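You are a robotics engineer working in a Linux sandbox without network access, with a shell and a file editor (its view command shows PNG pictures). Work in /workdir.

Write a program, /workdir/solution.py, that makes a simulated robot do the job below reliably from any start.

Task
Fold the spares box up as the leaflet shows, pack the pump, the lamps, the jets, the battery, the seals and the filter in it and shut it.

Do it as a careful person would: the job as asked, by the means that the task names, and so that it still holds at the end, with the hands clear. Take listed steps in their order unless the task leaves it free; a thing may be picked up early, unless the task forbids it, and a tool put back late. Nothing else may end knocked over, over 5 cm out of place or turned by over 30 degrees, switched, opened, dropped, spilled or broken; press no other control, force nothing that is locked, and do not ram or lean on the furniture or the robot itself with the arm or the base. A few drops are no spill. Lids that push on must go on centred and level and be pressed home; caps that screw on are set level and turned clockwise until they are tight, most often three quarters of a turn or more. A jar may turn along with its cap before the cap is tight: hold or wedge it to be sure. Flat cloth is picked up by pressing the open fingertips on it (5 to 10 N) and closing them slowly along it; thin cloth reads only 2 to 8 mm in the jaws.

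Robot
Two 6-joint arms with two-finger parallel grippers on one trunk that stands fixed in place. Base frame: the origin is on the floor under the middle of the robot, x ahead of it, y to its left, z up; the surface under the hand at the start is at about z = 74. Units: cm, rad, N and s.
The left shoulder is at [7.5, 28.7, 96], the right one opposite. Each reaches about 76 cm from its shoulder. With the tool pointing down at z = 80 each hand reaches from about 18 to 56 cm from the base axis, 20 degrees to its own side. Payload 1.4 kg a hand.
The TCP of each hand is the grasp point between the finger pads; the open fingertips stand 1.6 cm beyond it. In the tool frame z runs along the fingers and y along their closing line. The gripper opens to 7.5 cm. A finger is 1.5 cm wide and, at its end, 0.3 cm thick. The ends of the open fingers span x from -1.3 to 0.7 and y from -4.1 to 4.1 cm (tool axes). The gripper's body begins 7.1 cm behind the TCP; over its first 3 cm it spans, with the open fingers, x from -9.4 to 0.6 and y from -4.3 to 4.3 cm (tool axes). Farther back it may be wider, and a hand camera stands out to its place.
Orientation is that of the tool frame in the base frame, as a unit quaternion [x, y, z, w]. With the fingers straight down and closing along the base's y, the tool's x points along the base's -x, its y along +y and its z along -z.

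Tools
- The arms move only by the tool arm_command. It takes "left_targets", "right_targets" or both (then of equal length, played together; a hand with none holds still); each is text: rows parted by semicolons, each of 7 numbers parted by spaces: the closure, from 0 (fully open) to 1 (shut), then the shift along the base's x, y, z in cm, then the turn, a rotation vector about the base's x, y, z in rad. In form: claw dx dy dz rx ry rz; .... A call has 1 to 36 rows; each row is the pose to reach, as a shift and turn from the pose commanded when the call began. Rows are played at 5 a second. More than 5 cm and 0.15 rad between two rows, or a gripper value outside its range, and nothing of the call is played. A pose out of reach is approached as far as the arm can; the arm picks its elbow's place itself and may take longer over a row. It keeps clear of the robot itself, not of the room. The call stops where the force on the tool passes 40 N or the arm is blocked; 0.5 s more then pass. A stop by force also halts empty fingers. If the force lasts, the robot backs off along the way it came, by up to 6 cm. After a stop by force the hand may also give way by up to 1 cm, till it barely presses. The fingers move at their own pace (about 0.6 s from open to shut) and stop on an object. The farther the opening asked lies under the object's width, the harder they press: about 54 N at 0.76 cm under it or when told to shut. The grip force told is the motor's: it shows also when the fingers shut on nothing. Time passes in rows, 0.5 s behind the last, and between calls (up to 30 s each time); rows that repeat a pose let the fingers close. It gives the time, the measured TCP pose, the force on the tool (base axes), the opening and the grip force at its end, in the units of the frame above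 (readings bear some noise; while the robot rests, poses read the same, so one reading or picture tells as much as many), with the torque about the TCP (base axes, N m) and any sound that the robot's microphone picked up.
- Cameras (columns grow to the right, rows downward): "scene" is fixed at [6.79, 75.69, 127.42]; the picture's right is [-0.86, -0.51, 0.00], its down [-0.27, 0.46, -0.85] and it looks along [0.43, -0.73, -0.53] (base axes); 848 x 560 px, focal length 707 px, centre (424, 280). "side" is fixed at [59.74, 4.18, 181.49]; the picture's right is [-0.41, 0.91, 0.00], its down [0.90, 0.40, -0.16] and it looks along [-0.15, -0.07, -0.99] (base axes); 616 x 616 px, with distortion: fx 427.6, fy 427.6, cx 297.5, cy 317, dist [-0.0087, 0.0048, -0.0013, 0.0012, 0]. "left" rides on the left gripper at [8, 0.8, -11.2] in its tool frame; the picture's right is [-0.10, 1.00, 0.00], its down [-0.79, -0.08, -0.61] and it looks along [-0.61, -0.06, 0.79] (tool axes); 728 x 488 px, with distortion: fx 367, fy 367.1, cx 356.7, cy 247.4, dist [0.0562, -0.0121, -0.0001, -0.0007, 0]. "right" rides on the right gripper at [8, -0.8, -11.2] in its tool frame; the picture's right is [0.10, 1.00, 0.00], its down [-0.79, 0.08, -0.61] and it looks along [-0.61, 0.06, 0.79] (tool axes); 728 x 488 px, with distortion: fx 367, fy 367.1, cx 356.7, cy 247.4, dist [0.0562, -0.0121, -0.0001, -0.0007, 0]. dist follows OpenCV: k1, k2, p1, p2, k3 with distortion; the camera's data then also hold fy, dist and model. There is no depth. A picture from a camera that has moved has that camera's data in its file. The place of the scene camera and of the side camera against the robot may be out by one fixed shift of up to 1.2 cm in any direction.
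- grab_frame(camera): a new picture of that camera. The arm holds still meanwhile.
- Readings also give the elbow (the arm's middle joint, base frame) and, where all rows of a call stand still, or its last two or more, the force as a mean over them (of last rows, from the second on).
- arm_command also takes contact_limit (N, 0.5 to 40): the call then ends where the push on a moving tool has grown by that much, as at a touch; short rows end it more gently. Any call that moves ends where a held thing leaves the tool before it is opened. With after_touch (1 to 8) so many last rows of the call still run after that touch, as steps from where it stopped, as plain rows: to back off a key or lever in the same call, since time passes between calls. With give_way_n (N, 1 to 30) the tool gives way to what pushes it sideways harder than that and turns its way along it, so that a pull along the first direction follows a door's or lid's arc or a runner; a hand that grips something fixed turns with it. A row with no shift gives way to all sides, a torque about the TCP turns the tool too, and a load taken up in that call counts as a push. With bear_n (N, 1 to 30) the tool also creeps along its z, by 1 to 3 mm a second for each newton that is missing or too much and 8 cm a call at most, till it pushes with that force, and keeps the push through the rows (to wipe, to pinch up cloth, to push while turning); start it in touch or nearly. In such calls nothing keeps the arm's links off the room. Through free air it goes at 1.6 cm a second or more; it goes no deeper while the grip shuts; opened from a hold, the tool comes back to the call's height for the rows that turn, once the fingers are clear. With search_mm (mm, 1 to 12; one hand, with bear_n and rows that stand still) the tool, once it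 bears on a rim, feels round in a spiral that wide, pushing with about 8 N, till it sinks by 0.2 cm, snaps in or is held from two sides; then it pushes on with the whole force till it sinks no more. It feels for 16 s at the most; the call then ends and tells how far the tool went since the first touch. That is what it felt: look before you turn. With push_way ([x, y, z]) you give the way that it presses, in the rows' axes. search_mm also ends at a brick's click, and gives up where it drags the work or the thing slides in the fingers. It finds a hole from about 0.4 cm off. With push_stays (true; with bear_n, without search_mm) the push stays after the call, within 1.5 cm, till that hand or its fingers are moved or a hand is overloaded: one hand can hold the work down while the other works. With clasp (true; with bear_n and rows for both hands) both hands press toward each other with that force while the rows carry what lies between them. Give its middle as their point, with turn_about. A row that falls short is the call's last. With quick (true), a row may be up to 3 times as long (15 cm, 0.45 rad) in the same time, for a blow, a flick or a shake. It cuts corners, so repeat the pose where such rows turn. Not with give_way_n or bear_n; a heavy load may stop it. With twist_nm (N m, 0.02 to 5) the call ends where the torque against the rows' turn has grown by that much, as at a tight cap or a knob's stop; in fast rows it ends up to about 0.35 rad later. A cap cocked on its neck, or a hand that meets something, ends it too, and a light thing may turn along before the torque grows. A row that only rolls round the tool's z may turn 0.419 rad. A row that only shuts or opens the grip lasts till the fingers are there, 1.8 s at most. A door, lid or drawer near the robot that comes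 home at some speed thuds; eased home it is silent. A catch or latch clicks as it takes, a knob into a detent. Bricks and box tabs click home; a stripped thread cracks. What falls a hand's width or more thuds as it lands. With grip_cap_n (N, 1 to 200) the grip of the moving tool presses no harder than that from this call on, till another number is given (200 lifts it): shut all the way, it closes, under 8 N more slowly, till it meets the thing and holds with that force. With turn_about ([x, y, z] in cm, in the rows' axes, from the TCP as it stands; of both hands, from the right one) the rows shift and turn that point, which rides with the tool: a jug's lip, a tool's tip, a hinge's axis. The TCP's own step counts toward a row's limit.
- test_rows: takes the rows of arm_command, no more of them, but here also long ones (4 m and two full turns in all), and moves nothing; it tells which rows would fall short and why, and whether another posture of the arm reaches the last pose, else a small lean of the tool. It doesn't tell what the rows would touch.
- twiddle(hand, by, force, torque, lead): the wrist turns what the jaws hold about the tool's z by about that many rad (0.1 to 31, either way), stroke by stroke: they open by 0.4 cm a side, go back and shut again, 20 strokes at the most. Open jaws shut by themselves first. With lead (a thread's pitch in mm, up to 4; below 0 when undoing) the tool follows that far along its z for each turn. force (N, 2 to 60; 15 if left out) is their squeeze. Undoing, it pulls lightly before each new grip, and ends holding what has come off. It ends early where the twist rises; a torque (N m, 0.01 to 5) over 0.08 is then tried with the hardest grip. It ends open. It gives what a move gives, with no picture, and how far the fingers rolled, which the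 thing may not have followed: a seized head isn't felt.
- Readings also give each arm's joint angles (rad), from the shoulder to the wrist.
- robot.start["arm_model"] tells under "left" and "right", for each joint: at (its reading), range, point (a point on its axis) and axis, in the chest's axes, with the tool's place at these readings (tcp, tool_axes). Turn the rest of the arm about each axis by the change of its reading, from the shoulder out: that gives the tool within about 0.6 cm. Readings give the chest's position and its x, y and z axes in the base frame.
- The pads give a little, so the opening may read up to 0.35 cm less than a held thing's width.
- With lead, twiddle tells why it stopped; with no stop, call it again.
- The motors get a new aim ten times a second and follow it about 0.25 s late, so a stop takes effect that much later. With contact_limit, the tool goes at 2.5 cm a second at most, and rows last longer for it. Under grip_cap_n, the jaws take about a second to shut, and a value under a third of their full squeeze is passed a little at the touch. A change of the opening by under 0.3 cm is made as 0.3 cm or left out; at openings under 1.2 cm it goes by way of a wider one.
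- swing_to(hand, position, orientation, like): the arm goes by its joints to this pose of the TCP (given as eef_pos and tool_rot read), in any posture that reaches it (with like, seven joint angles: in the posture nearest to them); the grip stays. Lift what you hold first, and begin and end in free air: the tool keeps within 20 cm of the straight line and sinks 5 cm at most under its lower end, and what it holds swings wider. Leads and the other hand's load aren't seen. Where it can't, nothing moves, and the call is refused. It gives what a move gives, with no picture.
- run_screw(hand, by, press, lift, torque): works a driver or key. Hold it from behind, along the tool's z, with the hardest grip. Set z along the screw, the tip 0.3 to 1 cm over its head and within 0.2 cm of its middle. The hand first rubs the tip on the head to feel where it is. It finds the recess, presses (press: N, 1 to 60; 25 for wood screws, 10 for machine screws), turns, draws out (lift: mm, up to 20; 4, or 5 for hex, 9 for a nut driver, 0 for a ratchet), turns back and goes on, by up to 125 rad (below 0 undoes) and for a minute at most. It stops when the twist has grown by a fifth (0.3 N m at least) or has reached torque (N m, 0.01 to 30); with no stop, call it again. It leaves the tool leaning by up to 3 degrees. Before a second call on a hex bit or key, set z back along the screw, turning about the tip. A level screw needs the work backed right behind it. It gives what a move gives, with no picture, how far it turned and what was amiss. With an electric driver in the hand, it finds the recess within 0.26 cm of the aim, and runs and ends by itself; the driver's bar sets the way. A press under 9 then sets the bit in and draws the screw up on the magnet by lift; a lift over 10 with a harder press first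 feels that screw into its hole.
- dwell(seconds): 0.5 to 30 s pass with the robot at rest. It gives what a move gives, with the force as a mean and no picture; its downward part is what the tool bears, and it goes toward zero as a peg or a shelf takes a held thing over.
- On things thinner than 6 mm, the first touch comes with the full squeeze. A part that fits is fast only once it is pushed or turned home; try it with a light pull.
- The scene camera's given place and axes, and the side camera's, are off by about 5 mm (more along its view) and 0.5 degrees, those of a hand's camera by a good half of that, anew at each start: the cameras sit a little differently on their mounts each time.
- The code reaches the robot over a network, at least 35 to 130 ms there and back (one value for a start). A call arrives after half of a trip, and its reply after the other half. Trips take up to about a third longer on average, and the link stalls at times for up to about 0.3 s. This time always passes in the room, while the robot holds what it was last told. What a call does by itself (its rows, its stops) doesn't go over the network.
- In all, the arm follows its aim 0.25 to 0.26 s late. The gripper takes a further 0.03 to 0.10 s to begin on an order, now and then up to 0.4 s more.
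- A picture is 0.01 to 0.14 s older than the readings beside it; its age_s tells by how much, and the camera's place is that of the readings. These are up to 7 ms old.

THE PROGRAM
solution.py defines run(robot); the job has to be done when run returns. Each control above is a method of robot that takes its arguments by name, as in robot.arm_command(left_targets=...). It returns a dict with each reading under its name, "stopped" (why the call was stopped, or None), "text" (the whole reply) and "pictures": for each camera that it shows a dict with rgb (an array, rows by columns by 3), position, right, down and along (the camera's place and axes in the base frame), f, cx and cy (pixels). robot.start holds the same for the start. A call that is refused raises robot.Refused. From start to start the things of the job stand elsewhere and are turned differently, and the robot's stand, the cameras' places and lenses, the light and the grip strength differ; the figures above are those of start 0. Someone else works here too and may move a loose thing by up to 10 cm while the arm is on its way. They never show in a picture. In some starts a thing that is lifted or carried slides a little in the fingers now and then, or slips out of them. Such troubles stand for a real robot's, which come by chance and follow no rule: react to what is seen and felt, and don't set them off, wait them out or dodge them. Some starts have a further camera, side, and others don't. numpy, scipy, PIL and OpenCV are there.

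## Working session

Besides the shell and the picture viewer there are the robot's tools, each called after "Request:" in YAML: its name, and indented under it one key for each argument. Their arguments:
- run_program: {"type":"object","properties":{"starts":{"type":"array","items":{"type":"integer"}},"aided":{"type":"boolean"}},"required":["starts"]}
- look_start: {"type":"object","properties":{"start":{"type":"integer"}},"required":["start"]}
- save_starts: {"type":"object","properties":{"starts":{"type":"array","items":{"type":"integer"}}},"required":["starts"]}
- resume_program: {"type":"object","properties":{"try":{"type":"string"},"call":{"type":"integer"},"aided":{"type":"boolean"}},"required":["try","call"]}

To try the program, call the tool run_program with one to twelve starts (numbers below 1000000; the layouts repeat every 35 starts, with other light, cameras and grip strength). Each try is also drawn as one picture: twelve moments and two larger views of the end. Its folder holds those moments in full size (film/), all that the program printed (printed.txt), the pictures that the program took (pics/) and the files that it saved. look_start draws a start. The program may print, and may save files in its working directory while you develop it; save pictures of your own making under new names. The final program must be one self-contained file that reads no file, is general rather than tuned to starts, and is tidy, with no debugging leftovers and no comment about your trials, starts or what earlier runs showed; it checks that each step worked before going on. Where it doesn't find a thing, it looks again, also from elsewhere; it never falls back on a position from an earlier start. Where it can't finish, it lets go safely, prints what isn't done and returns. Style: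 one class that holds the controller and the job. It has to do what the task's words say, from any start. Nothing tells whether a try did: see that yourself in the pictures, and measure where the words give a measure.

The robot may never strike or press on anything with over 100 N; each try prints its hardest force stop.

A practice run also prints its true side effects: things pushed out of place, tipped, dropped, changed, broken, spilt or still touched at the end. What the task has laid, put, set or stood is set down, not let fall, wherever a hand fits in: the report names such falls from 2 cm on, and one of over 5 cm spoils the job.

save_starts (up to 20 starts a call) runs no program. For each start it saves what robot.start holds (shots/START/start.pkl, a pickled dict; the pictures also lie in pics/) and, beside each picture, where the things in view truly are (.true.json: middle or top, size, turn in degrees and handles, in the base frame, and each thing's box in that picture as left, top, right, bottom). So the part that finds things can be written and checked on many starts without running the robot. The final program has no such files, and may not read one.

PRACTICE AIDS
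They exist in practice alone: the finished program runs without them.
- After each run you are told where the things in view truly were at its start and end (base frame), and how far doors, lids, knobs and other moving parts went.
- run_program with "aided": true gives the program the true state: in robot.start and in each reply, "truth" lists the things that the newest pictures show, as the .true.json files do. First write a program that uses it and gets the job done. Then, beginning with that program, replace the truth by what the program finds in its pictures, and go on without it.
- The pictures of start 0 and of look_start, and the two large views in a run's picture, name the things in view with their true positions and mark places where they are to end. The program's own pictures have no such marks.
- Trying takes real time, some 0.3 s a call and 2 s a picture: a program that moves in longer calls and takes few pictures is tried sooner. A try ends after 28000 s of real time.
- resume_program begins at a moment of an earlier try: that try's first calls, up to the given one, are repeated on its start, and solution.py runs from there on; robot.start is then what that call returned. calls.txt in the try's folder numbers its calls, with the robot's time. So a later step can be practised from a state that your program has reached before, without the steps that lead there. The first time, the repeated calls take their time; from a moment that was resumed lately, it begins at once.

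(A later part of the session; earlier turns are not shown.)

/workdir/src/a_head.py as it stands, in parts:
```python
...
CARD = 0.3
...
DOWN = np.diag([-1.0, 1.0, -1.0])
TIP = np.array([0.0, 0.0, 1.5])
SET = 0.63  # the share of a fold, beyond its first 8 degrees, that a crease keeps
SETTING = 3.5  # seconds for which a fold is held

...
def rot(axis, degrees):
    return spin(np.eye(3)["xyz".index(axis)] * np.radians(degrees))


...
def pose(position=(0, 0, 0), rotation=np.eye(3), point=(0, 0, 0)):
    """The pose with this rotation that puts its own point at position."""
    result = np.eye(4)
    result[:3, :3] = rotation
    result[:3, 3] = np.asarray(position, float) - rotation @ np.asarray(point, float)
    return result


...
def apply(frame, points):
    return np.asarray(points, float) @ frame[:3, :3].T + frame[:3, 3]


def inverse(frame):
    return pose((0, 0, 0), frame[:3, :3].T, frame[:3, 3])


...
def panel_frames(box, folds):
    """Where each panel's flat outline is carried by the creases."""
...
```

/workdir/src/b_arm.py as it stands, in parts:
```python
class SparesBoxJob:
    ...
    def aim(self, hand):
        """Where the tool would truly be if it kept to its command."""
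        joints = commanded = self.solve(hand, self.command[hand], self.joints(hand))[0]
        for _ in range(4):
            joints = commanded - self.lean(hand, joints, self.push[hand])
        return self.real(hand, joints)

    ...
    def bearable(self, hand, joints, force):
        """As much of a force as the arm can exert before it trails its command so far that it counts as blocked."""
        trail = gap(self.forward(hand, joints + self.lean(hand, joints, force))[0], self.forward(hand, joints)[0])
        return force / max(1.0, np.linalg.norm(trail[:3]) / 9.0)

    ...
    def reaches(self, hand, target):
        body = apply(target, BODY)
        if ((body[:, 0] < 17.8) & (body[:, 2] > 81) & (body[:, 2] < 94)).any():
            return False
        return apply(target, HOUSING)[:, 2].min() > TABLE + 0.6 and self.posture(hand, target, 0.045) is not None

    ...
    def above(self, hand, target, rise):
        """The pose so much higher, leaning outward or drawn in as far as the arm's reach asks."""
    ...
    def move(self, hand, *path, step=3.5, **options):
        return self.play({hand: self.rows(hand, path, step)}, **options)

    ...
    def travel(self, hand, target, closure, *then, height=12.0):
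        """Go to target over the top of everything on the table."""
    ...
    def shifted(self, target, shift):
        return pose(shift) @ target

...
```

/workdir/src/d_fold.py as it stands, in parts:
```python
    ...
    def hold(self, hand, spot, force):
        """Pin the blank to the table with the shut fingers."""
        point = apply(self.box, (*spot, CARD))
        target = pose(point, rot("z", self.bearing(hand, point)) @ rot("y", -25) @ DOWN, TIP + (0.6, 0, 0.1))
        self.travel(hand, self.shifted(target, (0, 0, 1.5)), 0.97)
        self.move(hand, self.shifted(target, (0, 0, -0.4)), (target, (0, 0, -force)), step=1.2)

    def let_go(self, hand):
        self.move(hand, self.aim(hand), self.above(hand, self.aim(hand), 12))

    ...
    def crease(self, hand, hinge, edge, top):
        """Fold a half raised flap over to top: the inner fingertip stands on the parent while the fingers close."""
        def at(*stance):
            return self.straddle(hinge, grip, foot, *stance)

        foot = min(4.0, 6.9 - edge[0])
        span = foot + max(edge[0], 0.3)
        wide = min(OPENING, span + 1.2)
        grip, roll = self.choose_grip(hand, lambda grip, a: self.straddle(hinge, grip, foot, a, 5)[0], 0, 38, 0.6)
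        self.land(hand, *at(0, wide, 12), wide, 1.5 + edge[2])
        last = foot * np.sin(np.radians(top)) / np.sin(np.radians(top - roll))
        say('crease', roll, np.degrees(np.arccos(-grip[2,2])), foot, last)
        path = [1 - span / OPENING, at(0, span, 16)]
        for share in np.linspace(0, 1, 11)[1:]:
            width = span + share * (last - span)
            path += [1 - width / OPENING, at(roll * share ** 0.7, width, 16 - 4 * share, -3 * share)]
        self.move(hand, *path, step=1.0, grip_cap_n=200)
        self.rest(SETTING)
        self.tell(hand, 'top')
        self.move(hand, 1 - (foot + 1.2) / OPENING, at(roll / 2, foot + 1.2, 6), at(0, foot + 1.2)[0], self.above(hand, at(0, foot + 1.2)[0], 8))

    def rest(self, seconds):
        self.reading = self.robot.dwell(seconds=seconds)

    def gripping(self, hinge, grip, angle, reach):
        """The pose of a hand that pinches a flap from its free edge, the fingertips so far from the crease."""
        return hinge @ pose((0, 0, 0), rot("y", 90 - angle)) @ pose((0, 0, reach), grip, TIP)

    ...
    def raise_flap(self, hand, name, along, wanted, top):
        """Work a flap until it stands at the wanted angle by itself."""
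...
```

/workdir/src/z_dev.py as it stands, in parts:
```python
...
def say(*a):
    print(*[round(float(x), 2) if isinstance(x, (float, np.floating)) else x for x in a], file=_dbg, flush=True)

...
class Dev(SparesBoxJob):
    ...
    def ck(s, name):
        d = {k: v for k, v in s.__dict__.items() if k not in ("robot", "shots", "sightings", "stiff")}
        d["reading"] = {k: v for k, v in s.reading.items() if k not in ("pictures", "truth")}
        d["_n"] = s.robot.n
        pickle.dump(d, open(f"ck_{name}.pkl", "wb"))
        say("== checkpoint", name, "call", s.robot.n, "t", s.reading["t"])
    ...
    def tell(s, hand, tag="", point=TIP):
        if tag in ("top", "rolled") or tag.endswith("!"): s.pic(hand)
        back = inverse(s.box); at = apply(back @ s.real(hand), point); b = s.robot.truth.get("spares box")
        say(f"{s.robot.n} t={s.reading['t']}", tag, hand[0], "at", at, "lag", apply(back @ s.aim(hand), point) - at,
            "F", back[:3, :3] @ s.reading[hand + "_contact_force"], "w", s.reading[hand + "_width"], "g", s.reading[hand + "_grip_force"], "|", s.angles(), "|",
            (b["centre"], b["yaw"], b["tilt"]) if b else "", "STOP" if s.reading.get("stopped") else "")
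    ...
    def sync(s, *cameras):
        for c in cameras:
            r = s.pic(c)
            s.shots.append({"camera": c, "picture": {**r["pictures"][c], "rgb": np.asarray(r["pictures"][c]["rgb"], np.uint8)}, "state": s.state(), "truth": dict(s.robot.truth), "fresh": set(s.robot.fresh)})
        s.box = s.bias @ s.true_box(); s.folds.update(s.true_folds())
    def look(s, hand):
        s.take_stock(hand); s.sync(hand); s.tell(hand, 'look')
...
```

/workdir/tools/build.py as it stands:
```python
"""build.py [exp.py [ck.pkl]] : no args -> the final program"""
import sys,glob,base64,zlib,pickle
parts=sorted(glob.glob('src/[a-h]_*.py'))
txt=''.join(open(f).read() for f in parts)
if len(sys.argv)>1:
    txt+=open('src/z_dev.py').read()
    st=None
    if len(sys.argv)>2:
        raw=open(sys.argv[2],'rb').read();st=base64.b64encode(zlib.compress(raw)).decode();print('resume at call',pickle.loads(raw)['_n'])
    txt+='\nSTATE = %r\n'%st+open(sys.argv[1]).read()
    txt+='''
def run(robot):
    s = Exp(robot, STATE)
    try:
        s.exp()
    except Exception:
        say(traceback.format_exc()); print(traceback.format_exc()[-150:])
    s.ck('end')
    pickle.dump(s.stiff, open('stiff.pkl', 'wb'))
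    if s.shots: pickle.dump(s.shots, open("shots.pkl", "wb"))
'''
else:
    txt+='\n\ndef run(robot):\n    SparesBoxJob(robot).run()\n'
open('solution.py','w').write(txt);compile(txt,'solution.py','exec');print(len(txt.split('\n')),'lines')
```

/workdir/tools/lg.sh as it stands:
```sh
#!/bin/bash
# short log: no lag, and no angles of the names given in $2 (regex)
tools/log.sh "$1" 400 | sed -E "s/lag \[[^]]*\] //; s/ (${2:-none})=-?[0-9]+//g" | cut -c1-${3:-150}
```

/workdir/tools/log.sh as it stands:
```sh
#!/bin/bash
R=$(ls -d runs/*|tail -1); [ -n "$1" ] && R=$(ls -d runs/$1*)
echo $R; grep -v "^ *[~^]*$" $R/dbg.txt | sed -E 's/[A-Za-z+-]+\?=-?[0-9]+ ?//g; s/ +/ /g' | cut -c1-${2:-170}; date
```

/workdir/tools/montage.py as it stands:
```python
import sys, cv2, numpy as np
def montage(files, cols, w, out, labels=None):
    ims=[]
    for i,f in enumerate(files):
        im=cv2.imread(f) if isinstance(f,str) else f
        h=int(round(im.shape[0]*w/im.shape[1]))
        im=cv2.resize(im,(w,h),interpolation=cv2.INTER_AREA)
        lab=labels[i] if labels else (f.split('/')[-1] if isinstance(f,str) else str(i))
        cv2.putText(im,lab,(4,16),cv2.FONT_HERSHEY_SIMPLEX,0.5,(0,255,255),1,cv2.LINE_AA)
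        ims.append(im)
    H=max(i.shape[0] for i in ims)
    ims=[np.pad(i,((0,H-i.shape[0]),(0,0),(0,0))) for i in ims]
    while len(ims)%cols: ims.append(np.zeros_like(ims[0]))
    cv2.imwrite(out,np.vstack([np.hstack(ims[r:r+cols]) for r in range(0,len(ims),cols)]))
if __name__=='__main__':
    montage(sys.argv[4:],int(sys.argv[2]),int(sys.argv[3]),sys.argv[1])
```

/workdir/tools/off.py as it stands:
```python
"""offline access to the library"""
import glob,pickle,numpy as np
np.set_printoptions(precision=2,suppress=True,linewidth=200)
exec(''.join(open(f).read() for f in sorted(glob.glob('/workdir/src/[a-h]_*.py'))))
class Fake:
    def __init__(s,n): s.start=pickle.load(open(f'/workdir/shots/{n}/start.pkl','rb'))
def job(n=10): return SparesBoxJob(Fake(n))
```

```bash
cd /workdir && sed -i 's/foot = min(4.0, 6.9 - edge\[0\])/foot = min(5.2, 6.9 - edge[0])/; s/16 - 4 \* share, -3 \* share/16 - 3 * share, -6 * share/' src/d_fold.py && sed -i 's/^SETTING = 3.5/SETTING = 5.0/' src/a_head.py && cat > exp/x22.py <<'E'
class Exp(Dev):
    def exp(s):
        h='left'
        s.move(h,s.above(h,s.aim(h),8))
        s.raise_flap(h,('wing',-1),22.5,91,160);s.ck('wing-1')
        s.raise_flap(h,'flap',0,99,176);s.ck('flap')
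        s.raise_flap(h,('wing',1),22.5,91,160);s.ck('wing1')
E
python3 tools/build.py exp/x22.py runs/058_start10/ck_end.pkl
```

```text
resume at call 382
1045 lines
```

Request:
resume_program:
  try: "runs/058_start10"
  call: 382
  aided: true

```text
start 10: the program ran to its end; ended at 828 s after 76 calls; force stops 0; side effects: none; picture: runs/059_start10/film.png
truly, at the start (base frame, cm): spares box middle [34.9, 1.3, 74.1], turned -9.0 degrees; pump middle [64.8, 42.1, 75.0], turned -92.0 degrees; spares box inside top [34.9, 1.5, 74.3], turned -9.0 degrees; lamps middle [21.8, 36.0, 74.8], turned 100.0 degrees; jets middle [48.6, 41.2, 74.9], turned -56.0 degrees; battery middle [47.7, -23.5, 75.0], turned -49.0 degrees; seals middle [22.6, -26.4, 74.8], turned 124.0 degrees; filter middle [32.2, -39.1, 75.0], turned -131.0 degrees; spares box left back ear middle [23.9, 13.9, 74.1], turned to 0.0 degrees (shut 90.0, open 0.0); spares box back wall middle [36.5, 12.0, 74.1], turned to -0.0 degrees (shut 90.0, open 0.0); spares box left lid wing middle [26.5, 24.3, 74.1], turned to 0.0 degrees (shut 90.0, open 0.0); spares box lid middle [38.1, 22.2, 74.1], turned to 0.0 degrees (shut 90.0, open 0.0); spares box left side middle [22.2, 3.3, 74.1], turned to 0.0 degrees (shut 90.0, open 0.0); spares box lid flap middle [39.6, 32.0, 74.1], turned to 0.0 degrees (shut 90.0, open 0.0); spares box right back ear middle [49.2, 10.0, 74.1], turned to 0.0 degrees (shut 90.0, open 0.0); spares box right lid wing middle [49.7, 20.8, 74.1], turned to 0.0 degrees (shut 90.0, open 0.0)
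truly, at the end (base frame, cm): spares box middle [39.9, -0.9, 74.1], turned -5.0 degrees; pump middle [64.8, 42.1, 75.0], turned -92.0 degrees; spares box inside top [39.9, -0.7, 74.3], turned -5.0 degrees; lamps middle [21.8, 36.0, 74.8], turned 100.0 degrees; jets middle [48.6, 41.2, 74.9], turned -56.0 degrees; battery middle [48.1, -23.8, 75.0], turned -53.0 degrees; seals middle [22.6, -26.4, 74.8], turned 124.0 degrees; filter middle [32.2, -39.1, 75.0], turned -131.0 degrees; spares box lid flap middle [42.4, 27.4, 76.3], turned to 99.3 degrees (shut 90.0, open 0.0); spares box lid middle [41.7, 20.2, 74.1], turned to -0.0 degrees (shut 90.0, open 0.0); spares box left lid wing middle [32.2, 21.3, 76.2], turned to 91.5 degrees (shut 90.0, open 0.0); spares box right lid wing middle [51.5, 19.7, 76.2], turned to 87.5 degrees (shut 90.0, open 0.0); spares box back wall middle [40.8, 9.9, 74.1], turned to 0.0 degrees (shut 90.0, open 0.0); spares box left back ear middle [33.4, 7.7, 76.9], turned to 86.4 degrees (shut 90.0, open 0.0); spares box right back ear middle [47.8, 6.5, 76.9], turned to 86.6 degrees (shut 90.0, open 0.0); spares box wall top middle [39.2, -8.7, 79.5], turned to 85.0 degrees (shut 90.0, open 0.0)
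truly, parts that move: spares box left back ear turns from 90 (shut) to 0 (open) degrees: 0 at the start, 0 to 87.1 on the way, 86.4 at the end; spares box back wall turns from 90 (shut) to 0 (open) degrees: -0 at the start, -0.1 to -0 on the way, 0 at the end; spares box left lid wing turns from 90 (shut) to 0 (open) degrees: 0 at the start, 0 to 154 on the way, 91.5 at the end; spares box lid turns from 90 (shut) to 0 (open) degrees: 0 at the start, -0.1 to 0.1 on the way, -0 at the end; spares box left side turns from 90 (shut) to 0 (open) degrees: 0 at the start, 0 to 89.1 on the way, 88.9 at the end; spares box lid flap turns from 90 (shut) to 0 (open) degrees: 0 at the start, 0 to 165.6 on the way, 99.3 at the end; spares box right back ear turns from 90 (shut) to 0 (open) degrees: 0 at the start, 0 to 87.4 on the way, 86.6 at the end; spares box right lid wing turns from 90 (shut) to 0 (open) degrees: 0 at the start, 0 to 87.9 on the way, 87.5 at the end
^^^
  File "solution.py", line 836, in raise_flap
    raise Unfinished(f"the {name} doesn't stay up")
<run_path>.Unfinished: the flap doesn't stay up
```

```bash
cd /workdir && tools/lg.sh "" 'top|in|fr|S.|F.|B.' 150
```

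```text
runs/059_start10
384 t=652.5 look l at [-8.15 22.51 16.58] F [-0.22 0.28 -0.7 ] w 5.15 g 0.1 | W-=88 flap=1 W+=88 | ([40.2, 1.6, 74.2], -5.0, 0) 
crease 38 0.0 5.2 2.1
389 t=666.5 top l at [-6.02 22.31 1.25] F [-2.12 -1.08 17.1 ] w 2.03 g 0.2 | W-=152 flap=1 W+=88 | ([40.2, 1.6, 74.2], -5.0, 0) 
391 t=670.0 look l at [-7.77 22.3 8.72] F [ 1.09 0.19 -1.6 ] w 6.37 g 0.1 | W-=90 flap=1 W+=88 | ([40.2, 1.6, 74.2], -5.0, 0) 
crease 38 0.0 5.2 2.1
396 t=683.5 top l at [-5.97 22.31 1.23] F [-3.39 -0.28 16.8 ] w 2.08 g 0.3 | W-=152 W+=88 | ([40.1, 1.6, 74.2], -5.0, 0) 
398 t=686.9 look l at [-7.86 22.58 8.64] F [ 0.69 -1.05 -1.5 ] w 6.37 g 0.1 | W-=90 W+=88 | ([40.1, 1.6, 74.2], -5.0, 0) 
crease 38 0.0 5.2 2.1
403 t=700.8 top l at [-5.85 22.4 1.19] F [-1.87 -0.46 17.3 ] w 2.03 g 0.1 | W-=154 W+=88 | ([40.1, 1.6, 74.2], -5.0, 0) 
405 t=704.2 look l at [-7.79 22.37 8.81] F [ 0.4 0.03 -0.9 ] w 6.37 g 0.0 | W-=92 W+=88 | ([40.1, 1.6, 74.2], -5.0, 0) 
== checkpoint wing-1 call 405 t 704.2
406 t=704.2 look l at [-7.79 22.37 8.81] F [ 0.4 0.03 -0.9 ] w 6.37 g 0.0 | W-=92 W+=88 | ([40.1, 1.6, 74.2], -5.0, 0) 
pry 46.0 0.0
410 t=713.6 bite l at [-0.02 31.32 0.21] F [ 0.12 -0.29 20.7 ] w 4.42 g 8.9 | W-=92 W+=88 | ([40.1, 1.8, 74.2], -5.0, 0) 
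413 t=720.6 rolled l at [ 0.2 30.17 2.03] F [ 1.12 1. 19. ] w 4.13 g 11.9 | W-=92 flap=48 W+=88 | ([40.1, 1.8, 74.2], -5.0, 0) 
415 t=724.1 look l at [ 0.24 31.22 7.57] F [ 0.92 -0.22 -0.5 ] w 5.33 g 0.0 | W-=92 flap=22 W+=88 | ([40.1, 1.8, 74.1], -5.0, 0) 
pry 46.0 0.0
419 t=730.1 bite l at [ 0.18 31.04 0.26] F [-0.3 1.18 21.1 ] w 3.98 g 13.2 | W-=92 flap=21 W+=88 | ([40.1, 1.9, 74.2], -5.0, 0) 
422 t=737.2 rolled l at [ 0.39 29.9 1.93] F [-0.41 0.07 19.3 ] w 3.77 g 11.2 | W-=92 flap=70 W+=88 | ([40.1, 1.9, 74.2], -5.0, 0) 
424 t=740.6 look l at [-0.05 31.27 7.46] F [ 0.17 0.32 -1.1 ] w 4.99 g 0.0 | W-=92 flap=37 W+=88 | ([40.1, 1.9, 74.1], -5.0, 0) 
crease 38 0.0 3.35 0.35
429 t=754.8 top l at [ 0.38 26.77 0.7 ] F [ 0.56 5.27 16.6 ] w 0.34 g 0.0 | W-=92 flap=124 W+=88 | ([40.0, 0.5, 74.2], -5.0, 0) 
431 t=758.3 look l at [ 0.03 29.27 8.52] F [ 0.98 0.28 -0.6 ] w 4.55 g 0.0 | W-=92 flap=72 W+=88 | ([40.0, 0.4, 74.2], -5.0, 0) 
crease 38 0.0 5.2 0.54
436 t=771.7 top l at [ 0.24 25.41 1.41] F [ 0.16 2.82 16.4 ] w 0.73 g 22.0 | W-=92 flap=148 W+=88 | ([39.9, -0.1, 74.2], -5.0, 0) 
438 t=775.2 look l at [ 0.07 27.49 8.53] F [ 1.29 0.21 -0.2 ] w 6.37 g 0.0 | W-=92 flap=85 W+=88 | ([39.9, -0.2, 74.2], -5.0, 0) 
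crease 38 0.0 5.2 0.54
443 t=789.1 top l at [ 0.12 25.32 1.33] F [-0.26 1.88 17.8 ] w 0.78 g 29.6 | W-=92 flap=153 W+=88 | ([39.9, -0.5, 74.1], -5.0, 0) 
445 t=792.7 look l at [-0.06 26.98 8.41] F [-2.31 0.01 -0.2 ] w 6.42 g 0.2 | W-=92 flap=89 W+=88 | ([39.9, -0.5, 74.1], -5.0, 0) 
crease 38 0.0 5.2 0.54
450 t=806.6 top l at [ 0.22 24.96 1.01] F [-0.67 2.05 17.5 ] w 0.91 g 37.0 | W-=92 flap=162 W+=88 | ([39.9, -0.7, 74.1], -5.0, 0) 
452 t=810.2 look l at [ 0.19 27.11 8.47] F [ 1.36 0.52 -1.1 ] w 6.45 g 0.1 | W-=92 flap=96 W+=88 | ([39.9, -0.7, 74.1], -5.0, 0) 
crease 38 0.0 5.2 0.54
457 t=824.1 top l at [ 0.2 24.76 0.95] F [-0.64 1.65 16.9 ] w 0.86 g 31.2 | W-=92 flap=166 W+=88 | ([39.9, -0.8, 74.2], -5.0, 0) 
Traceback (most recent call last):
 File "solution.py", line 1039, in run
 s.exp()
 File "solution.py", line 1033, in exp
 s.raise_flap(h,'flap',0,99,176);s.ck('flap')
 File "solution.py", line 836, in raise_flap
 raise Unfinished(f"the {name} doesn't stay up")
<run_path>.Unfinished: the flap doesn't stay up
== checkpoint end call 458 t 827.5
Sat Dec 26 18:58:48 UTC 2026
```

```bash
cd /workdir
cat > exp/x23.py <<'E'
class Exp(Dev):
    def nudging(s,back,lid,force=1.5):
        frame=panel_frames(s.box,{**s.folds,'back':back,'lid':lid})['lid']
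        total=back+lid;lean=np.interp(total,(60,90,135,180),(45,60,72,80))
        up=s.box[:3,:3]@rot('x',max(lean,total))[:,1]
        R=s.box[:3,:3]@rot('x',lean-90)@rot('z',90)@DOWN
        return pose(apply(frame,(0,28.85,0))-2.2*up,R,TIP+(0.65,0,0)),force*frame[:3,2]
    def exp(s):
        h='left';s.look(h)
        s.hold('right',(-2,1),14);s.tell('right','held')
        hinge=s.hinge('flap',0);crease=s.hinge('back',0)
        swings=[crease@pose((0,0,0),rot('y',-a))@inverse(crease) for a in np.linspace(0,48,5)]
        grips=[s.gripping(hinge,rot('z',90*flip)@rot('y',-lean)@DOWN,s.folds['flap'],2.3) for lean in (0,12,24) for flip in (1,-1)]
        up=next(g for g in grips if all(s.reaches(h,w@g) for w in swings))
        arc=[w@up for w in swings]
        s.travel(h,s.above(h,up,4.5),0.5,up);s.move(h,1,grip_cap_n=200);s.tell(h,'pinch!')
        s.move(h,*arc[1:],step=2.5);s.rest(4);s.tell(h,'top')
        s.move(h,arc[3],arc[2],0.4,arc[2],arc[2],arc[2]@pose((0,0,-5)),step=2.5);s.look(h);s.sync('scene');s.tell(h)
        s.ck('lifted')
        b,l=s.folds['back'],s.folds['lid']
        T=s.nudging(b,l)[0];out=s.shifted(T,s.box[:3,:3]@(0,3,-0.5))
        s.travel(h,s.above(h,out,9),0.3,out,T,height=18);s.tell(h,'under!')
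        for k,(b,l) in enumerate(((40,8),(55,10),(70,10),(85,10),(90,15),(90,22))):
            s.move(h,s.nudging(b,l),step=2.5);s.tell(h,'b%d!'%b)
        s.rest(4);s.sync('scene');s.tell(h,'top')
        s.move(h,s.nudging(85,10),s.nudging(70,8),s.nudging(55,5)[0],s.nudging(42,3)[0],step=2.5);s.rest(1);s.look(h);s.sync('scene')
        s.let_go('right');s.sync('scene');s.tell(h);s.ck('back')
E
python3 tools/build.py exp/x23.py runs/059_start10/ck_end.pkl
```

```text
resume at call 458
1065 lines
```

Request:
resume_program:
  try: "runs/059_start10"
  call: 458
  aided: true

```text
start 10: the program ran to its end; ended at 869 s after 35 calls; force stops 0; side effects: none; picture: runs/060_start10/film.png
truly, at the start (base frame, cm): spares box middle [34.9, 1.3, 74.1], turned -9.0 degrees; pump middle [64.8, 42.1, 75.0], turned -92.0 degrees; spares box inside top [34.9, 1.5, 74.3], turned -9.0 degrees; lamps middle [21.8, 36.0, 74.8], turned 100.0 degrees; jets middle [48.6, 41.2, 74.9], turned -56.0 degrees; battery middle [47.7, -23.5, 75.0], turned -49.0 degrees; seals middle [22.6, -26.4, 74.8], turned 124.0 degrees; filter middle [32.2, -39.1, 75.0], turned -131.0 degrees; spares box left back ear middle [23.9, 13.9, 74.1], turned to 0.0 degrees (shut 90.0, open 0.0); spares box back wall middle [36.5, 12.0, 74.1], turned to -0.0 degrees (shut 90.0, open 0.0); spares box left lid wing middle [26.5, 24.3, 74.1], turned to 0.0 degrees (shut 90.0, open 0.0); spares box lid middle [38.1, 22.2, 74.1], turned to 0.0 degrees (shut 90.0, open 0.0); spares box left side middle [22.2, 3.3, 74.1], turned to 0.0 degrees (shut 90.0, open 0.0); spares box lid flap middle [39.6, 32.0, 74.1], turned to 0.0 degrees (shut 90.0, open 0.0); spares box right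 back ear middle [49.2, 10.0, 74.1], turned to 0.0 degrees (shut 90.0, open 0.0); spares box right lid wing middle [49.7, 20.8, 74.1], turned to 0.0 degrees (shut 90.0, open 0.0)
truly, at the end (base frame, cm): spares box middle [39.9, -0.9, 74.1], turned -5.0 degrees; pump middle [64.8, 42.1, 75.0], turned -92.0 degrees; spares box inside top [39.9, -0.7, 74.3], turned -5.0 degrees; lamps middle [21.8, 36.0, 74.8], turned 100.0 degrees; jets middle [48.6, 41.2, 74.9], turned -56.0 degrees; battery middle [48.1, -23.8, 75.0], turned -53.0 degrees; seals middle [22.6, -26.4, 74.8], turned 124.0 degrees; filter middle [32.2, -39.1, 75.0], turned -131.0 degrees; spares box lid flap middle [42.3, 26.6, 80.3], turned to 99.4 degrees (shut 90.0, open 0.0); spares box lid middle [41.7, 19.9, 76.7], turned to -0.4 degrees (shut 90.0, open 0.0); spares box wall top middle [39.2, -8.7, 79.5], turned to 85.1 degrees (shut 90.0, open 0.0); spares box right lid wing middle [51.5, 19.0, 78.8], turned to 87.5 degrees (shut 90.0, open 0.0); spares box left side middle [29.8, 0.0, 76.8], turned to 88.9 degrees (shut 90.0, open 0.0); spares box left lid wing middle [32.1, 20.7, 78.8], turned to 91.4 degrees (shut 90.0, open 0.0); spares box inner wall middle [39.3, -8.3, 76.9], turned to 94.1 degrees (shut 90.0, open 0.0); spares box left back ear middle [33.4, 7.7, 76.9], turned to 86.3 degrees (shut 90.0, open 0.0)
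truly, parts that move: spares box left back ear turns from 90 (shut) to 0 (open) degrees: 0 at the start, 0 to 86.9 on the way, 86.3 at the end; spares box back wall turns from 90 (shut) to 0 (open) degrees: -0 at the start, -0.1 to 35.5 on the way, 11.6 at the end; spares box left lid wing turns from 90 (shut) to 0 (open) degrees: 0 at the start, 0 to 154 on the way, 91.4 at the end; spares box lid turns from 90 (shut) to 0 (open) degrees: 0 at the start, -3.5 to 9 on the way, -0.4 at the end; spares box left side turns from 90 (shut) to 0 (open) degrees: 0 at the start, 0 to 89 on the way, 88.9 at the end; spares box lid flap turns from 90 (shut) to 0 (open) degrees: 0 at the start, 0 to 165.6 on the way, 99.4 at the end; spares box right back ear turns from 90 (shut) to 0 (open) degrees: 0 at the start, 0 to 87.1 on the way, 86.5 at the end; spares box right lid wing turns from 90 (shut) to 0 (open) degrees: 0 at the start, 0 to 87.6 on the way, 87.5 at the end
```

```bash
cd /workdir && tools/lg.sh "" 'top|in|fr|S.|F.' 170
```

```text
runs/060_start10
459 t=827.5 look l at [-0.06 26.96 8.67] F [ 0.13 -0.39 -0.1 ] w 6.37 g 0.0 | flap=99 W-=92 W+=88 B-=86 B+=87 | ([39.9, -0.9, 74.1], -5.0, 0) 
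461 t=832.6 held r at [-1.82 1.18 0.57] F [-0.47 0.86 10.6 ] w 0.34 g 0.1 | flap=99 B-=86 | ([39.9, -0.9, 74.1], -5.0, 0) 
464 t=835.6 pinch! l at [ 0.05 28.43 3.12] F [ 0.47 -0.76 0.4 ] w 0.21 g 60.2 | flap=98 B-=86 | ([39.9, -0.9, 74.1], -5.0, 0) 
467 t=842.4 top l at [-0.05 21.14 16.4 ] F [-1.18 -0.3 -3.5 ] w 0.21 g 59.7 | flap=94 lid=9 bk=36 B-=86 | ([39.9, -0.9, 74.1], -5.0, 0) 
469 t=844.8 look l at [-2.02 23.43 14.58] F [ 0.22 -0.28 -0.4 ] w 4.55 g 0.1 | flap=99 bk=9 B-=86 B+=86 | ([39.9, -0.9, 74.1], -5.0, 0) 
470 t=844.8 l at [-2.02 23.43 14.58] F [ 0.22 -0.28 -0.4 ] w 4.55 g 0.1 | flap=99 bk=9 B-=86 B+=86 | ([39.9, -0.9, 74.1], -5.0, 0) 
== checkpoint lifted call 470 t 844.8
472 t=850.8 under! l at [ 0.22 27.33 3.72] F [ 1.15 1.8 -0.7 ] w 5.25 g 0.1 | flap=121 lid=-4 bk=4 B-=86 | ([39.9, -0.9, 74.1], -5.0, 0) 
474 t=852.4 b40! l at [ 0.31 21.25 13.73] F [-0.17 0.89 0. ] w 5.25 g 0.1 | flap=100 bk=12 B-=86 B+=86 | ([39.9, -0.9, 74.1], -5.0, 0) 
476 t=853.6 b55! l at [ 0.06 16.86 17.14] F [ 0.17 0.42 -0.8 ] w 5.25 g 0.0 | bk=12 B-=86 B+=86 | ([39.9, -0.9, 74.1], -5.0, 0) 
478 t=854.8 b70! l at [-0.12 12.47 18.34] F [-2.34 0.41 -0.5 ] w 5.25 g 0.2 | bk=12 B-=86 B+=86 | ([39.9, -0.9, 74.1], -5.0, 0) 
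480 t=856.1 b85! l at [-0.36 7.91 18.81] F [0.64 0.76 0.2 ] w 5.25 g 0.1 | bk=12 B-=86 B+=86 | ([39.9, -0.9, 74.1], -5.0, 0) 
482 t=857.1 b90! l at [-0.21 5.2 18.87] F [ 0.34 -0.47 0.4 ] w 5.25 g 0.1 | bk=12 B-=86 B+=86 | ([39.9, -0.9, 74.1], -5.0, 0) 
 ! 483 left hand out of reach, approached as far as the arm can: row 1 (row 1: the arm would meet the other arm; short by 0.8 cm and 0.017 rad)
484 t=857.9 b90! l at [-0.09 4.68 18.46] F [ 0.9 1.18 -0.6 ] w 5.25 g 0.4 | bk=12 B-=86 B+=86 | ([39.9, -0.9, 74.1], -5.0, 0) 
487 t=862.5 top l at [-0.05 4.67 18.47] F [ 0.16 1.72 -0.1 ] w 5.25 g 0.7 | bk=12 B-=86 B+=86 | ([39.9, -0.9, 74.1], -5.0, 0) 
490 t=866.8 look l at [ 0.14 21.55 12.56] F [0.1 0.01 0.3 ] w 5.25 g 0.0 | flap=99 bk=12 B-=86 | ([39.9, -0.9, 74.1], -5.0, 0) 
493 t=869.1 l at [ 0.14 21.55 12.56] F [-1.7 -1.25 0.7 ] w 5.25 g 0.0 | flap=99 W-=91 W+=88 B-=86 | ([39.9, -0.9, 74.1], -5.0, 0) 
== checkpoint back call 493 t 869.1
== checkpoint end call 493 t 869.1
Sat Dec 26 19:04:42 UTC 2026
```

```bash
cd /workdir && python3 - <<'E'
s=open('exp/x23.py').read()
s=s.replace("(-2,1),14","(-4,-1.5),15").replace("np.linspace(0,48,5)","np.linspace(0,56,5)")
s=s.replace("s.travel(h,s.above(h,out,9),0.3,out,T,height=18);","s.travel(h,s.above(h,out,9),0.3,out,height=18);s.move(h,T,step=1.5);")
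s=s.replace("((40,8),","((25,6),(40,8),")
open('exp/x23.py','w').write(s)
E
python3 tools/build.py exp/x23.py runs/059_start10/ck_end.pkl
```

```text
resume at call 458
1065 lines
```

Request:
resume_program:
  try: "runs/059_start10"
  call: 458
  aided: true

```text
start 10: the program ran to its end; ended at 832 s after 3 calls; force stops 0; side effects: spares box is still touched; picture: runs/061_start10/film.png
truly, at the start (base frame, cm): spares box middle [34.9, 1.3, 74.1], turned -9.0 degrees; pump middle [64.8, 42.1, 75.0], turned -92.0 degrees; spares box inside top [34.9, 1.5, 74.3], turned -9.0 degrees; lamps middle [21.8, 36.0, 74.8], turned 100.0 degrees; jets middle [48.6, 41.2, 74.9], turned -56.0 degrees; battery middle [47.7, -23.5, 75.0], turned -49.0 degrees; seals middle [22.6, -26.4, 74.8], turned 124.0 degrees; filter middle [32.2, -39.1, 75.0], turned -131.0 degrees; spares box left back ear middle [23.9, 13.9, 74.1], turned to 0.0 degrees (shut 90.0, open 0.0); spares box back wall middle [36.5, 12.0, 74.1], turned to -0.0 degrees (shut 90.0, open 0.0); spares box left lid wing middle [26.5, 24.3, 74.1], turned to 0.0 degrees (shut 90.0, open 0.0); spares box lid middle [38.1, 22.2, 74.1], turned to 0.0 degrees (shut 90.0, open 0.0); spares box left side middle [22.2, 3.3, 74.1], turned to 0.0 degrees (shut 90.0, open 0.0); spares box lid flap middle [39.6, 32.0, 74.1], turned to 0.0 degrees (shut 90.0, open 0.0); spares box right back ear middle [49.2, 10.0, 74.1], turned to 0.0 degrees (shut 90.0, open 0.0); spares box right lid wing middle [49.7, 20.8, 74.1], turned to 0.0 degrees (shut 90.0, open 0.0)
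truly, at the end (base frame, cm): spares box middle [39.9, -0.9, 74.1], turned -5.0 degrees; pump middle [64.8, 42.1, 75.0], turned -92.0 degrees; spares box inside top [39.9, -0.7, 74.3], turned -5.0 degrees; lamps middle [21.8, 36.0, 74.8], turned 100.0 degrees; jets middle [48.6, 41.2, 74.9], turned -56.0 degrees; battery middle [48.1, -23.8, 75.0], turned -53.0 degrees; seals middle [22.6, -26.4, 74.8], turned 124.0 degrees; filter middle [32.2, -39.1, 75.0], turned -131.0 degrees; spares box left side middle [29.7, 0.0, 76.8], turned to 88.9 degrees (shut 90.0, open 0.0); spares box left front ear middle [32.0, -8.1, 76.9], turned to 89.6 degrees (shut 90.0, open 0.0); spares box inner wall middle [39.3, -8.3, 76.9], turned to 94.2 degrees (shut 90.0, open 0.0); spares box front wall middle [39.2, -9.0, 76.8], turned to 89.5 degrees (shut 90.0, open 0.0); spares box lid flap middle [42.4, 27.4, 76.3], turned to 99.3 degrees (shut 90.0, open 0.0); spares box wall top middle [39.2, -8.7, 79.5], turned to 85.0 degrees (shut 90.0, open 0.0); spares box left back ear middle [33.4, 7.7, 76.9], turned to 86.4 degrees (shut 90.0, open 0.0); spares box lid middle [41.7, 20.2, 74.2], turned to -0.0 degrees (shut 90.0, open 0.0)
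truly, parts that move: spares box left back ear turns from 90 (shut) to 0 (open) degrees: 0 at the start, 0 to 86.4 on the way, 86.4 at the end; spares box back wall turns from 90 (shut) to 0 (open) degrees: -0 at the start, -0 to -0 on the way, 0 at the end; spares box left lid wing turns from 90 (shut) to 0 (open) degrees: 0 at the start, 0 to 91.5 on the way, 91.5 at the end; spares box lid turns from 90 (shut) to 0 (open) degrees: 0 at the start, 0 to 0 on the way, -0 at the end; spares box left side turns from 90 (shut) to 0 (open) degrees: 0 at the start, 0 to 88.9 on the way, 88.9 at the end; spares box lid flap turns from 90 (shut) to 0 (open) degrees: 0 at the start, 0 to 99.3 on the way, 99.3 at the end; spares box right back ear turns from 90 (shut) to 0 (open) degrees: 0 at the start, 0 to 86.6 on the way, 86.6 at the end; spares box right lid wing turns from 90 (shut) to 0 (open) degrees: 0 at the start, 0 to 87.5 on the way, 87.5 at the end

    s.exp()
    ~~~~~^^
  File "solution.py", line 1041, in exp
    up=next(g for g in grips if all(s.reaches(h,w@g) for w in swings))
StopIteration
```

```bash
cd /workdir && tools/lg.sh "" 'top|in|fr|S.|F.' 170
```

```text
runs/061_start10
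459 t=827.5 look l at [-0.06 26.96 8.67] F [ 0.13 -0.39 -0.1 ] w 6.37 g 0.0 | flap=99 W-=92 W+=88 B-=86 B+=87 | ([39.9, -0.9, 74.1], -5.0, 0) 
461 t=832.4 held r at [-3.8 -1.41 0.48] F [-0.39 1.07 12.9 ] w 0.34 g 0.1 | flap=99 W-=92 B-=86 | ([39.9, -0.9, 74.1], -5.0, 0) 
Traceback (most recent call last):
 File "solution.py", line 1059, in run
 s.exp()
 File "solution.py", line 1041, in exp
 up=next(g for g in grips if all(s.reaches(h,w@g) for w in swings))
StopIteration
== checkpoint end call 461 t 832.4
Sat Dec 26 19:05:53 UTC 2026
```

```bash
cd /workdir && cat > tmp/r1.py <<'E'
import sys;sys.path.insert(0,'tools')
from off import *
s=job(10)
for B in ((40,-1,-5),(40,3,-5),(44,2,-5),(38,2,-5)):
  s.box=pose((B[0],B[1],74),rot('z',B[2]))
  for side in (1,-1):
    for flip in (1,-1):
        out=''
        for g in range(0,101,10):
            fr=panel_frames(s.box,{**s.folds,'back':g,('wing',side):90})['wing',side]
            p=apply(fr,(side*12.0,20.5,0.15))
            ok=[d for d in range(40,150,5) if s.reaches('left',pose(p,s.box[:3,:3]@rot('x',d-90)@rot('z',90*flip)@DOWN,TIP))]
            out+=f' {g}:{ok[0]}-{ok[-1]}' if ok else f' {g}:none'
        print(B,side,flip,out)
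E
python3 tmp/r1.py
```

```text
(40, -1, -5) 1 1  0:45-130 10:40-130 20:40-125 30:40-120 40:40-115 50:40-105 60:40-100 70:40-95 80:40-95 90:40-90 100:40-90
(40, -1, -5) 1 -1  0:40-125 10:40-120 20:40-115 30:40-110 40:40-100 50:40-95 60:40-90 70:40-85 80:40-80 90:40-75 100:40-70
(40, -1, -5) -1 1  0:45-115 10:40-110 20:40-110 30:40-105 40:40-105 50:40-100 60:40-90 70:40-85 80:40-80 90:40-70 100:40-55
(40, -1, -5) -1 -1  0:40-135 10:40-145 20:40-145 30:40-145 40:40-140 50:40-135 60:40-130 70:40-125 80:40-120 90:40-115 100:40-115
(40, 3, -5) 1 1  0:45-135 10:40-135 20:40-135 30:40-130 40:40-125 50:40-115 60:40-110 70:40-105 80:40-100 90:40-100 100:40-95
(40, 3, -5) 1 -1  0:40-135 10:40-130 20:40-125 30:40-120 40:40-115 50:40-105 60:40-100 70:40-95 80:40-90 90:40-85 100:40-80
(40, 3, -5) -1 1  0:45-125 10:40-120 20:40-120 30:40-115 40:40-110 50:40-110 60:40-105 70:40-95 80:40-90 90:40-85 100:40-75
(40, 3, -5) -1 -1  0:40-135 10:40-145 20:40-145 30:40-145 40:40-145 50:40-145 60:40-135 70:40-130 80:40-125 90:40-125 100:40-120
(44, 2, -5) 1 1  0:50-130 10:50-125 20:40-115 30:40-110 40:40-100 50:40-95 60:40-90 70:40-85 80:40-80 90:40-75 100:40-75
(44, 2, -5) 1 -1  0:40-110 10:40-105 20:40-100 30:40-95 40:40-85 50:40-75 60:40-70 70:40-65 80:40-60 90:40-55 100:40-55
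(44, 2, -5) -1 1  0:45-125 10:40-125 20:40-120 30:40-120 40:40-115 50:40-110 60:40-105 70:40-100 80:40-95 90:40-90 100:40-80
(44, 2, -5) -1 -1  0:40-135 10:40-145 20:40-145 30:40-145 40:40-145 50:40-140 60:40-130 70:40-125 80:40-120 90:40-120 100:40-115
(38, 2, -5) 1 1  0:45-135 10:40-130 20:40-130 30:40-130 40:40-125 50:40-120 60:40-115 70:40-110 80:40-105 90:40-100 100:40-100
(38, 2, -5) 1 -1  0:40-135 10:40-135 20:40-130 30:40-125 40:40-120 50:40-110 60:40-105 70:40-100 80:40-95 90:40-90 100:40-85
(38, 2, -5) -1 1  0:45-120 10:40-115 20:40-115 30:40-110 40:40-105 50:40-105 60:40-95 70:40-90 80:40-85 90:40-75 100:40-70
(38, 2, -5) -1 -1  0:40-135 10:40-145 20:40-145 30:40-145 40:40-145 50:40-140 60:40-135 70:40-130 80:40-125 90:40-125 100:40-120
```

```bash
cd /workdir && cat > exp/x23.py <<'E'
class Exp(Dev):
    def winged(s,back,lid,lean):
        frame=panel_frames(s.box,{**s.folds,'back':back,'lid':lid})['wing',-1]
        return pose(apply(frame,(-12.2,20.5,0.15)),s.box[:3,:3]@rot('x',lean-90)@rot('z',-90)@DOWN,TIP)
    def exp(s):
        h='left';s.look(h)
        T=s.box@pose((3,-2,CARD),rot('z',90)@rot('y',-32)@DOWN,TIP+(0.6,0,0.1))
        s.travel('right',s.shifted(T,(0,0,1.5)),0.97)
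        s.move('right',s.shifted(T,(0,0,-.4)),(T,(0,0,-16)),step=1.2);s.tell('right','held')
        arc=[s.winged(92*k,5*min(1,5*k),43+75*k) for k in np.linspace(0,1,9)]
        say([s.reaches(h,a) for a in arc])
        s.travel(h,s.above(h,arc[0],5),0.5,arc[0]);s.move(h,1,grip_cap_n=25);s.rest(.6);s.tell(h,'pinch!')
        for k in (2,4,6,8):
            s.move(h,arc[k-1],arc[k],step=2.5);s.tell(h,'up!')
        s.rest(5);s.sync('scene');s.tell(h,'top')
        s.move(h,arc[7],arc[6],arc[5],step=2.5)
        s.move(h,0.5,arc[5],arc[5],arc[5]@pose((0,0,-6)),step=2.5);s.look(h);s.sync('scene');s.tell(h)
        s.let_go('right');s.sync('scene');s.tell(h);s.ck('back')
E
python3 tools/build.py exp/x23.py runs/059_start10/ck_end.pkl
```

```text
resume at call 458
1056 lines
```

Request:
resume_program:
  try: "runs/059_start10"
  call: 458
  aided: true

```text
start 10: the program ran to its end; ended at 858 s after 24 calls; force stops 0; side effects: none; picture: runs/062_start10/film.png
truly, at the start (base frame, cm): spares box middle [34.9, 1.3, 74.1], turned -9.0 degrees; pump middle [64.8, 42.1, 75.0], turned -92.0 degrees; spares box inside top [34.9, 1.5, 74.3], turned -9.0 degrees; lamps middle [21.8, 36.0, 74.8], turned 100.0 degrees; jets middle [48.6, 41.2, 74.9], turned -56.0 degrees; battery middle [47.7, -23.5, 75.0], turned -49.0 degrees; seals middle [22.6, -26.4, 74.8], turned 124.0 degrees; filter middle [32.2, -39.1, 75.0], turned -131.0 degrees; spares box left back ear middle [23.9, 13.9, 74.1], turned to 0.0 degrees (shut 90.0, open 0.0); spares box back wall middle [36.5, 12.0, 74.1], turned to -0.0 degrees (shut 90.0, open 0.0); spares box left lid wing middle [26.5, 24.3, 74.1], turned to 0.0 degrees (shut 90.0, open 0.0); spares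 box lid middle [38.1, 22.2, 74.1], turned to 0.0 degrees (shut 90.0, open 0.0); spares box left side middle [22.2, 3.3, 74.1], turned to 0.0 degrees (shut 90.0, open 0.0); spares box lid flap middle [39.6, 32.0, 74.1], turned to 0.0 degrees (shut 90.0, open 0.0); spares box right back ear middle [49.2, 10.0, 74.1], turned to 0.0 degrees (shut 90.0, open 0.0); spares box right lid wing middle [49.7, 20.8, 74.1], turned to 0.0 degrees (shut 90.0, open 0.0)
truly, at the end (base frame, cm): spares box middle [39.9, -0.9, 74.1], turned -5.0 degrees; pump middle [64.8, 42.1, 75.0], turned -92.0 degrees; spares box inside top [39.9, -0.7, 74.3], turned -5.0 degrees; lamps middle [21.8, 36.0, 74.8], turned 100.0 degrees; jets middle [48.6, 41.2, 74.9], turned -56.0 degrees; battery middle [48.1, -23.8, 75.0], turned -53.0 degrees; seals middle [22.6, -26.4, 74.8], turned 124.0 degrees; filter middle [32.2, -39.1, 75.0], turned -131.0 degrees; spares box wall top middle [39.2, -8.7, 79.5], turned to 85.1 degrees (shut 90.0, open 0.0); spares box inner wall middle [39.3, -8.3, 76.9], turned to 94.1 degrees (shut 90.0, open 0.0); spares box front wall middle [39.2, -9.1, 76.8], turned to 89.5 degrees (shut 90.0, open 0.0); spares box right side middle [50.1, -1.7, 76.8], turned to 88.9 degrees (shut 90.0, open 0.0); spares box left front ear middle [32.0, -8.1, 76.9], turned to 89.6 degrees (shut 90.0, open 0.0); spares box left lid wing middle [31.9, 19.9, 80.5], turned to 89.7 degrees (shut 90.0, open 0.0); spares box right back ear middle [47.8, 6.4, 76.9], turned to 87.8 degrees (shut 90.0, open 0.0); spares box left back ear middle [33.3, 7.6, 76.9], turned to 87.6 degrees (shut 90.0, open 0.0)
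truly, parts that move: spares box left back ear turns from 90 (shut) to 0 (open) degrees: 0 at the start, 0 to 87.9 on the way, 87.6 at the end; spares box back wall turns from 90 (shut) to 0 (open) degrees: -0 at the start, -0 to 20.7 on the way, 20.7 at the end; spares box left lid wing turns from 90 (shut) to 0 (open) degrees: 0 at the start, 0 to 91.5 on the way, 89.7 at the end; spares box lid turns from 90 (shut) to 0 (open) degrees: 0 at the start, -0.1 to 1.4 on the way, 0.5 at the end; spares box left side turns from 90 (shut) to 0 (open) degrees: 0 at the start, 0 to 88.9 on the way, 88.9 at the end; spares box lid flap turns from 90 (shut) to 0 (open) degrees: 0 at the start, 0 to 99.3 on the way, 99.3 at the end; spares box right back ear turns from 90 (shut) to 0 (open) degrees: 0 at the start, 0 to 87.9 on the way, 87.8 at the end; spares box right lid wing turns from 90 (shut) to 0 (open) degrees: 0 at the start, 0 to 87.5 on the way, 87.5 at the end
```

```bash
cd /workdir && tools/lg.sh "" 'top|in|fr|S.|F.' 170
```

```text
runs/062_start10
459 t=827.5 look l at [-0.06 26.96 8.67] F [ 0.13 -0.39 -0.1 ] w 6.37 g 0.0 | flap=99 W-=92 W+=88 B-=86 B+=87 | ([39.9, -0.9, 74.1], -5.0, 0) 
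461 t=833.2 held r at [ 3.03 -1.9 0.52] F [ 0.57 0.35 14.2 ] w 0.34 g 0.1 | flap=99 W-=92 B+=87 | ([39.9, -0.9, 74.1], -5.0, 0) 
[True, True, True, True, True, True, True, True, False]
465 t=841.7 pinch! l at [-9.65 20.53 3.4 ] F [-1.35 -0.62 0.8 ] w 0.23 g 25.8 | W-=90 B+=86 | ([39.9, -0.9, 74.1], -5.0, 0) 
467 t=843.1 up! l at [-9.62 18.63 7.52] F [ 0.95 -0.52 -5.3 ] w 0.23 g 25.8 | lid=1 W-=90 B+=86 | ([39.9, -0.9, 74.2], -5.0, 0) 
469 t=844.6 up! l at [-9.77 15.38 10.92] F [-0.96 1.93 -4.5 ] w 0.23 g 25.7 | W-=89 B+=86 | ([39.9, -0.9, 74.1], -5.0, 0) 
471 t=846.0 up! l at [-9.76 11.23 12.92] F [-1.76 4.27 -2.7 ] w 0.23 g 25.7 | lid=1 W-=90 B-=87 B+=87 | ([39.9, -0.9, 74.1], -5.0, 0) 
 ! 472 left hand out of reach, approached as far as the arm can: row 2 (row 2: the arm would meet the other arm; short by 1.1 cm and 0.07 rad)
473 t=847.0 up! l at [-9.78 9.81 13.21] F [-0.43 3.98 -1.4 ] w 0.23 g 25.7 | W-=90 B-=88 B+=88 | ([39.9, -0.9, 74.1], -5.0, 0) 
476 t=852.6 top l at [-9.75 9.78 13.19] F [-0.33 2.68 -1.7 ] w 0.23 g 25.4 | W-=90 B-=88 B+=88 | ([39.9, -0.9, 74.1], -5.0, 0) 
 ! 477 left hand out of reach, approached as far as the arm can: row 1 (row 1: the arm would meet the other arm; short by 1.4 cm and 0.0 rad)
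479 t=855.5 look l at [-9.52 10.6 17.64] F [-0.7 1.15 -0.6 ] w 3.72 g 0.0 | bk=21 B+=88 | ([39.9, -0.9, 74.1], -5.0, 0) 
480 t=855.5 l at [-9.52 10.6 17.64] F [-0.7 1.15 -0.6 ] w 3.72 g 0.0 | bk=21 B+=88 | ([39.9, -0.9, 74.1], -5.0, 0) 
482 t=857.8 l at [-9.42 10.54 17.74] F [-0.41 0.07 0.3 ] w 3.72 g 0.1 | W-=90 B-=88 B+=88 | ([39.9, -0.9, 74.1], -5.0, 0) 
== checkpoint back call 482 t 857.8
== checkpoint end call 482 t 857.8
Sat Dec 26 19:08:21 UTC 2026
```

```bash
cd /workdir && ls runs/062_start10/pics runs/062_start10/film | head -60; python3 tools/montage.py tmp/m.png 3 560 $(ls runs/062_start10/pics/*.png | tail -9)
```

```text
runs/062_start10/film:
00_824s.png
01_824s.png
02_853s.png
03_853s.png
04_853s.png
05_856s.png
06_856s.png
07_858s.png
08_858s.png
09_858s.png
10_858s.png
11_858s.png

runs/062_start10/pics:
527_left.json
527_left.png
533_left.json
533_left.png
535_left.json
535_left.png
537_left.json
537_left.png
539_left.json
539_left.png
541_left.json
541_left.png
543_scene.json
543_scene.png
544_left.json
544_left.png
547_left.json
547_left.png
548_scene.json
548_scene.png
550_scene.json
550_scene.png
```

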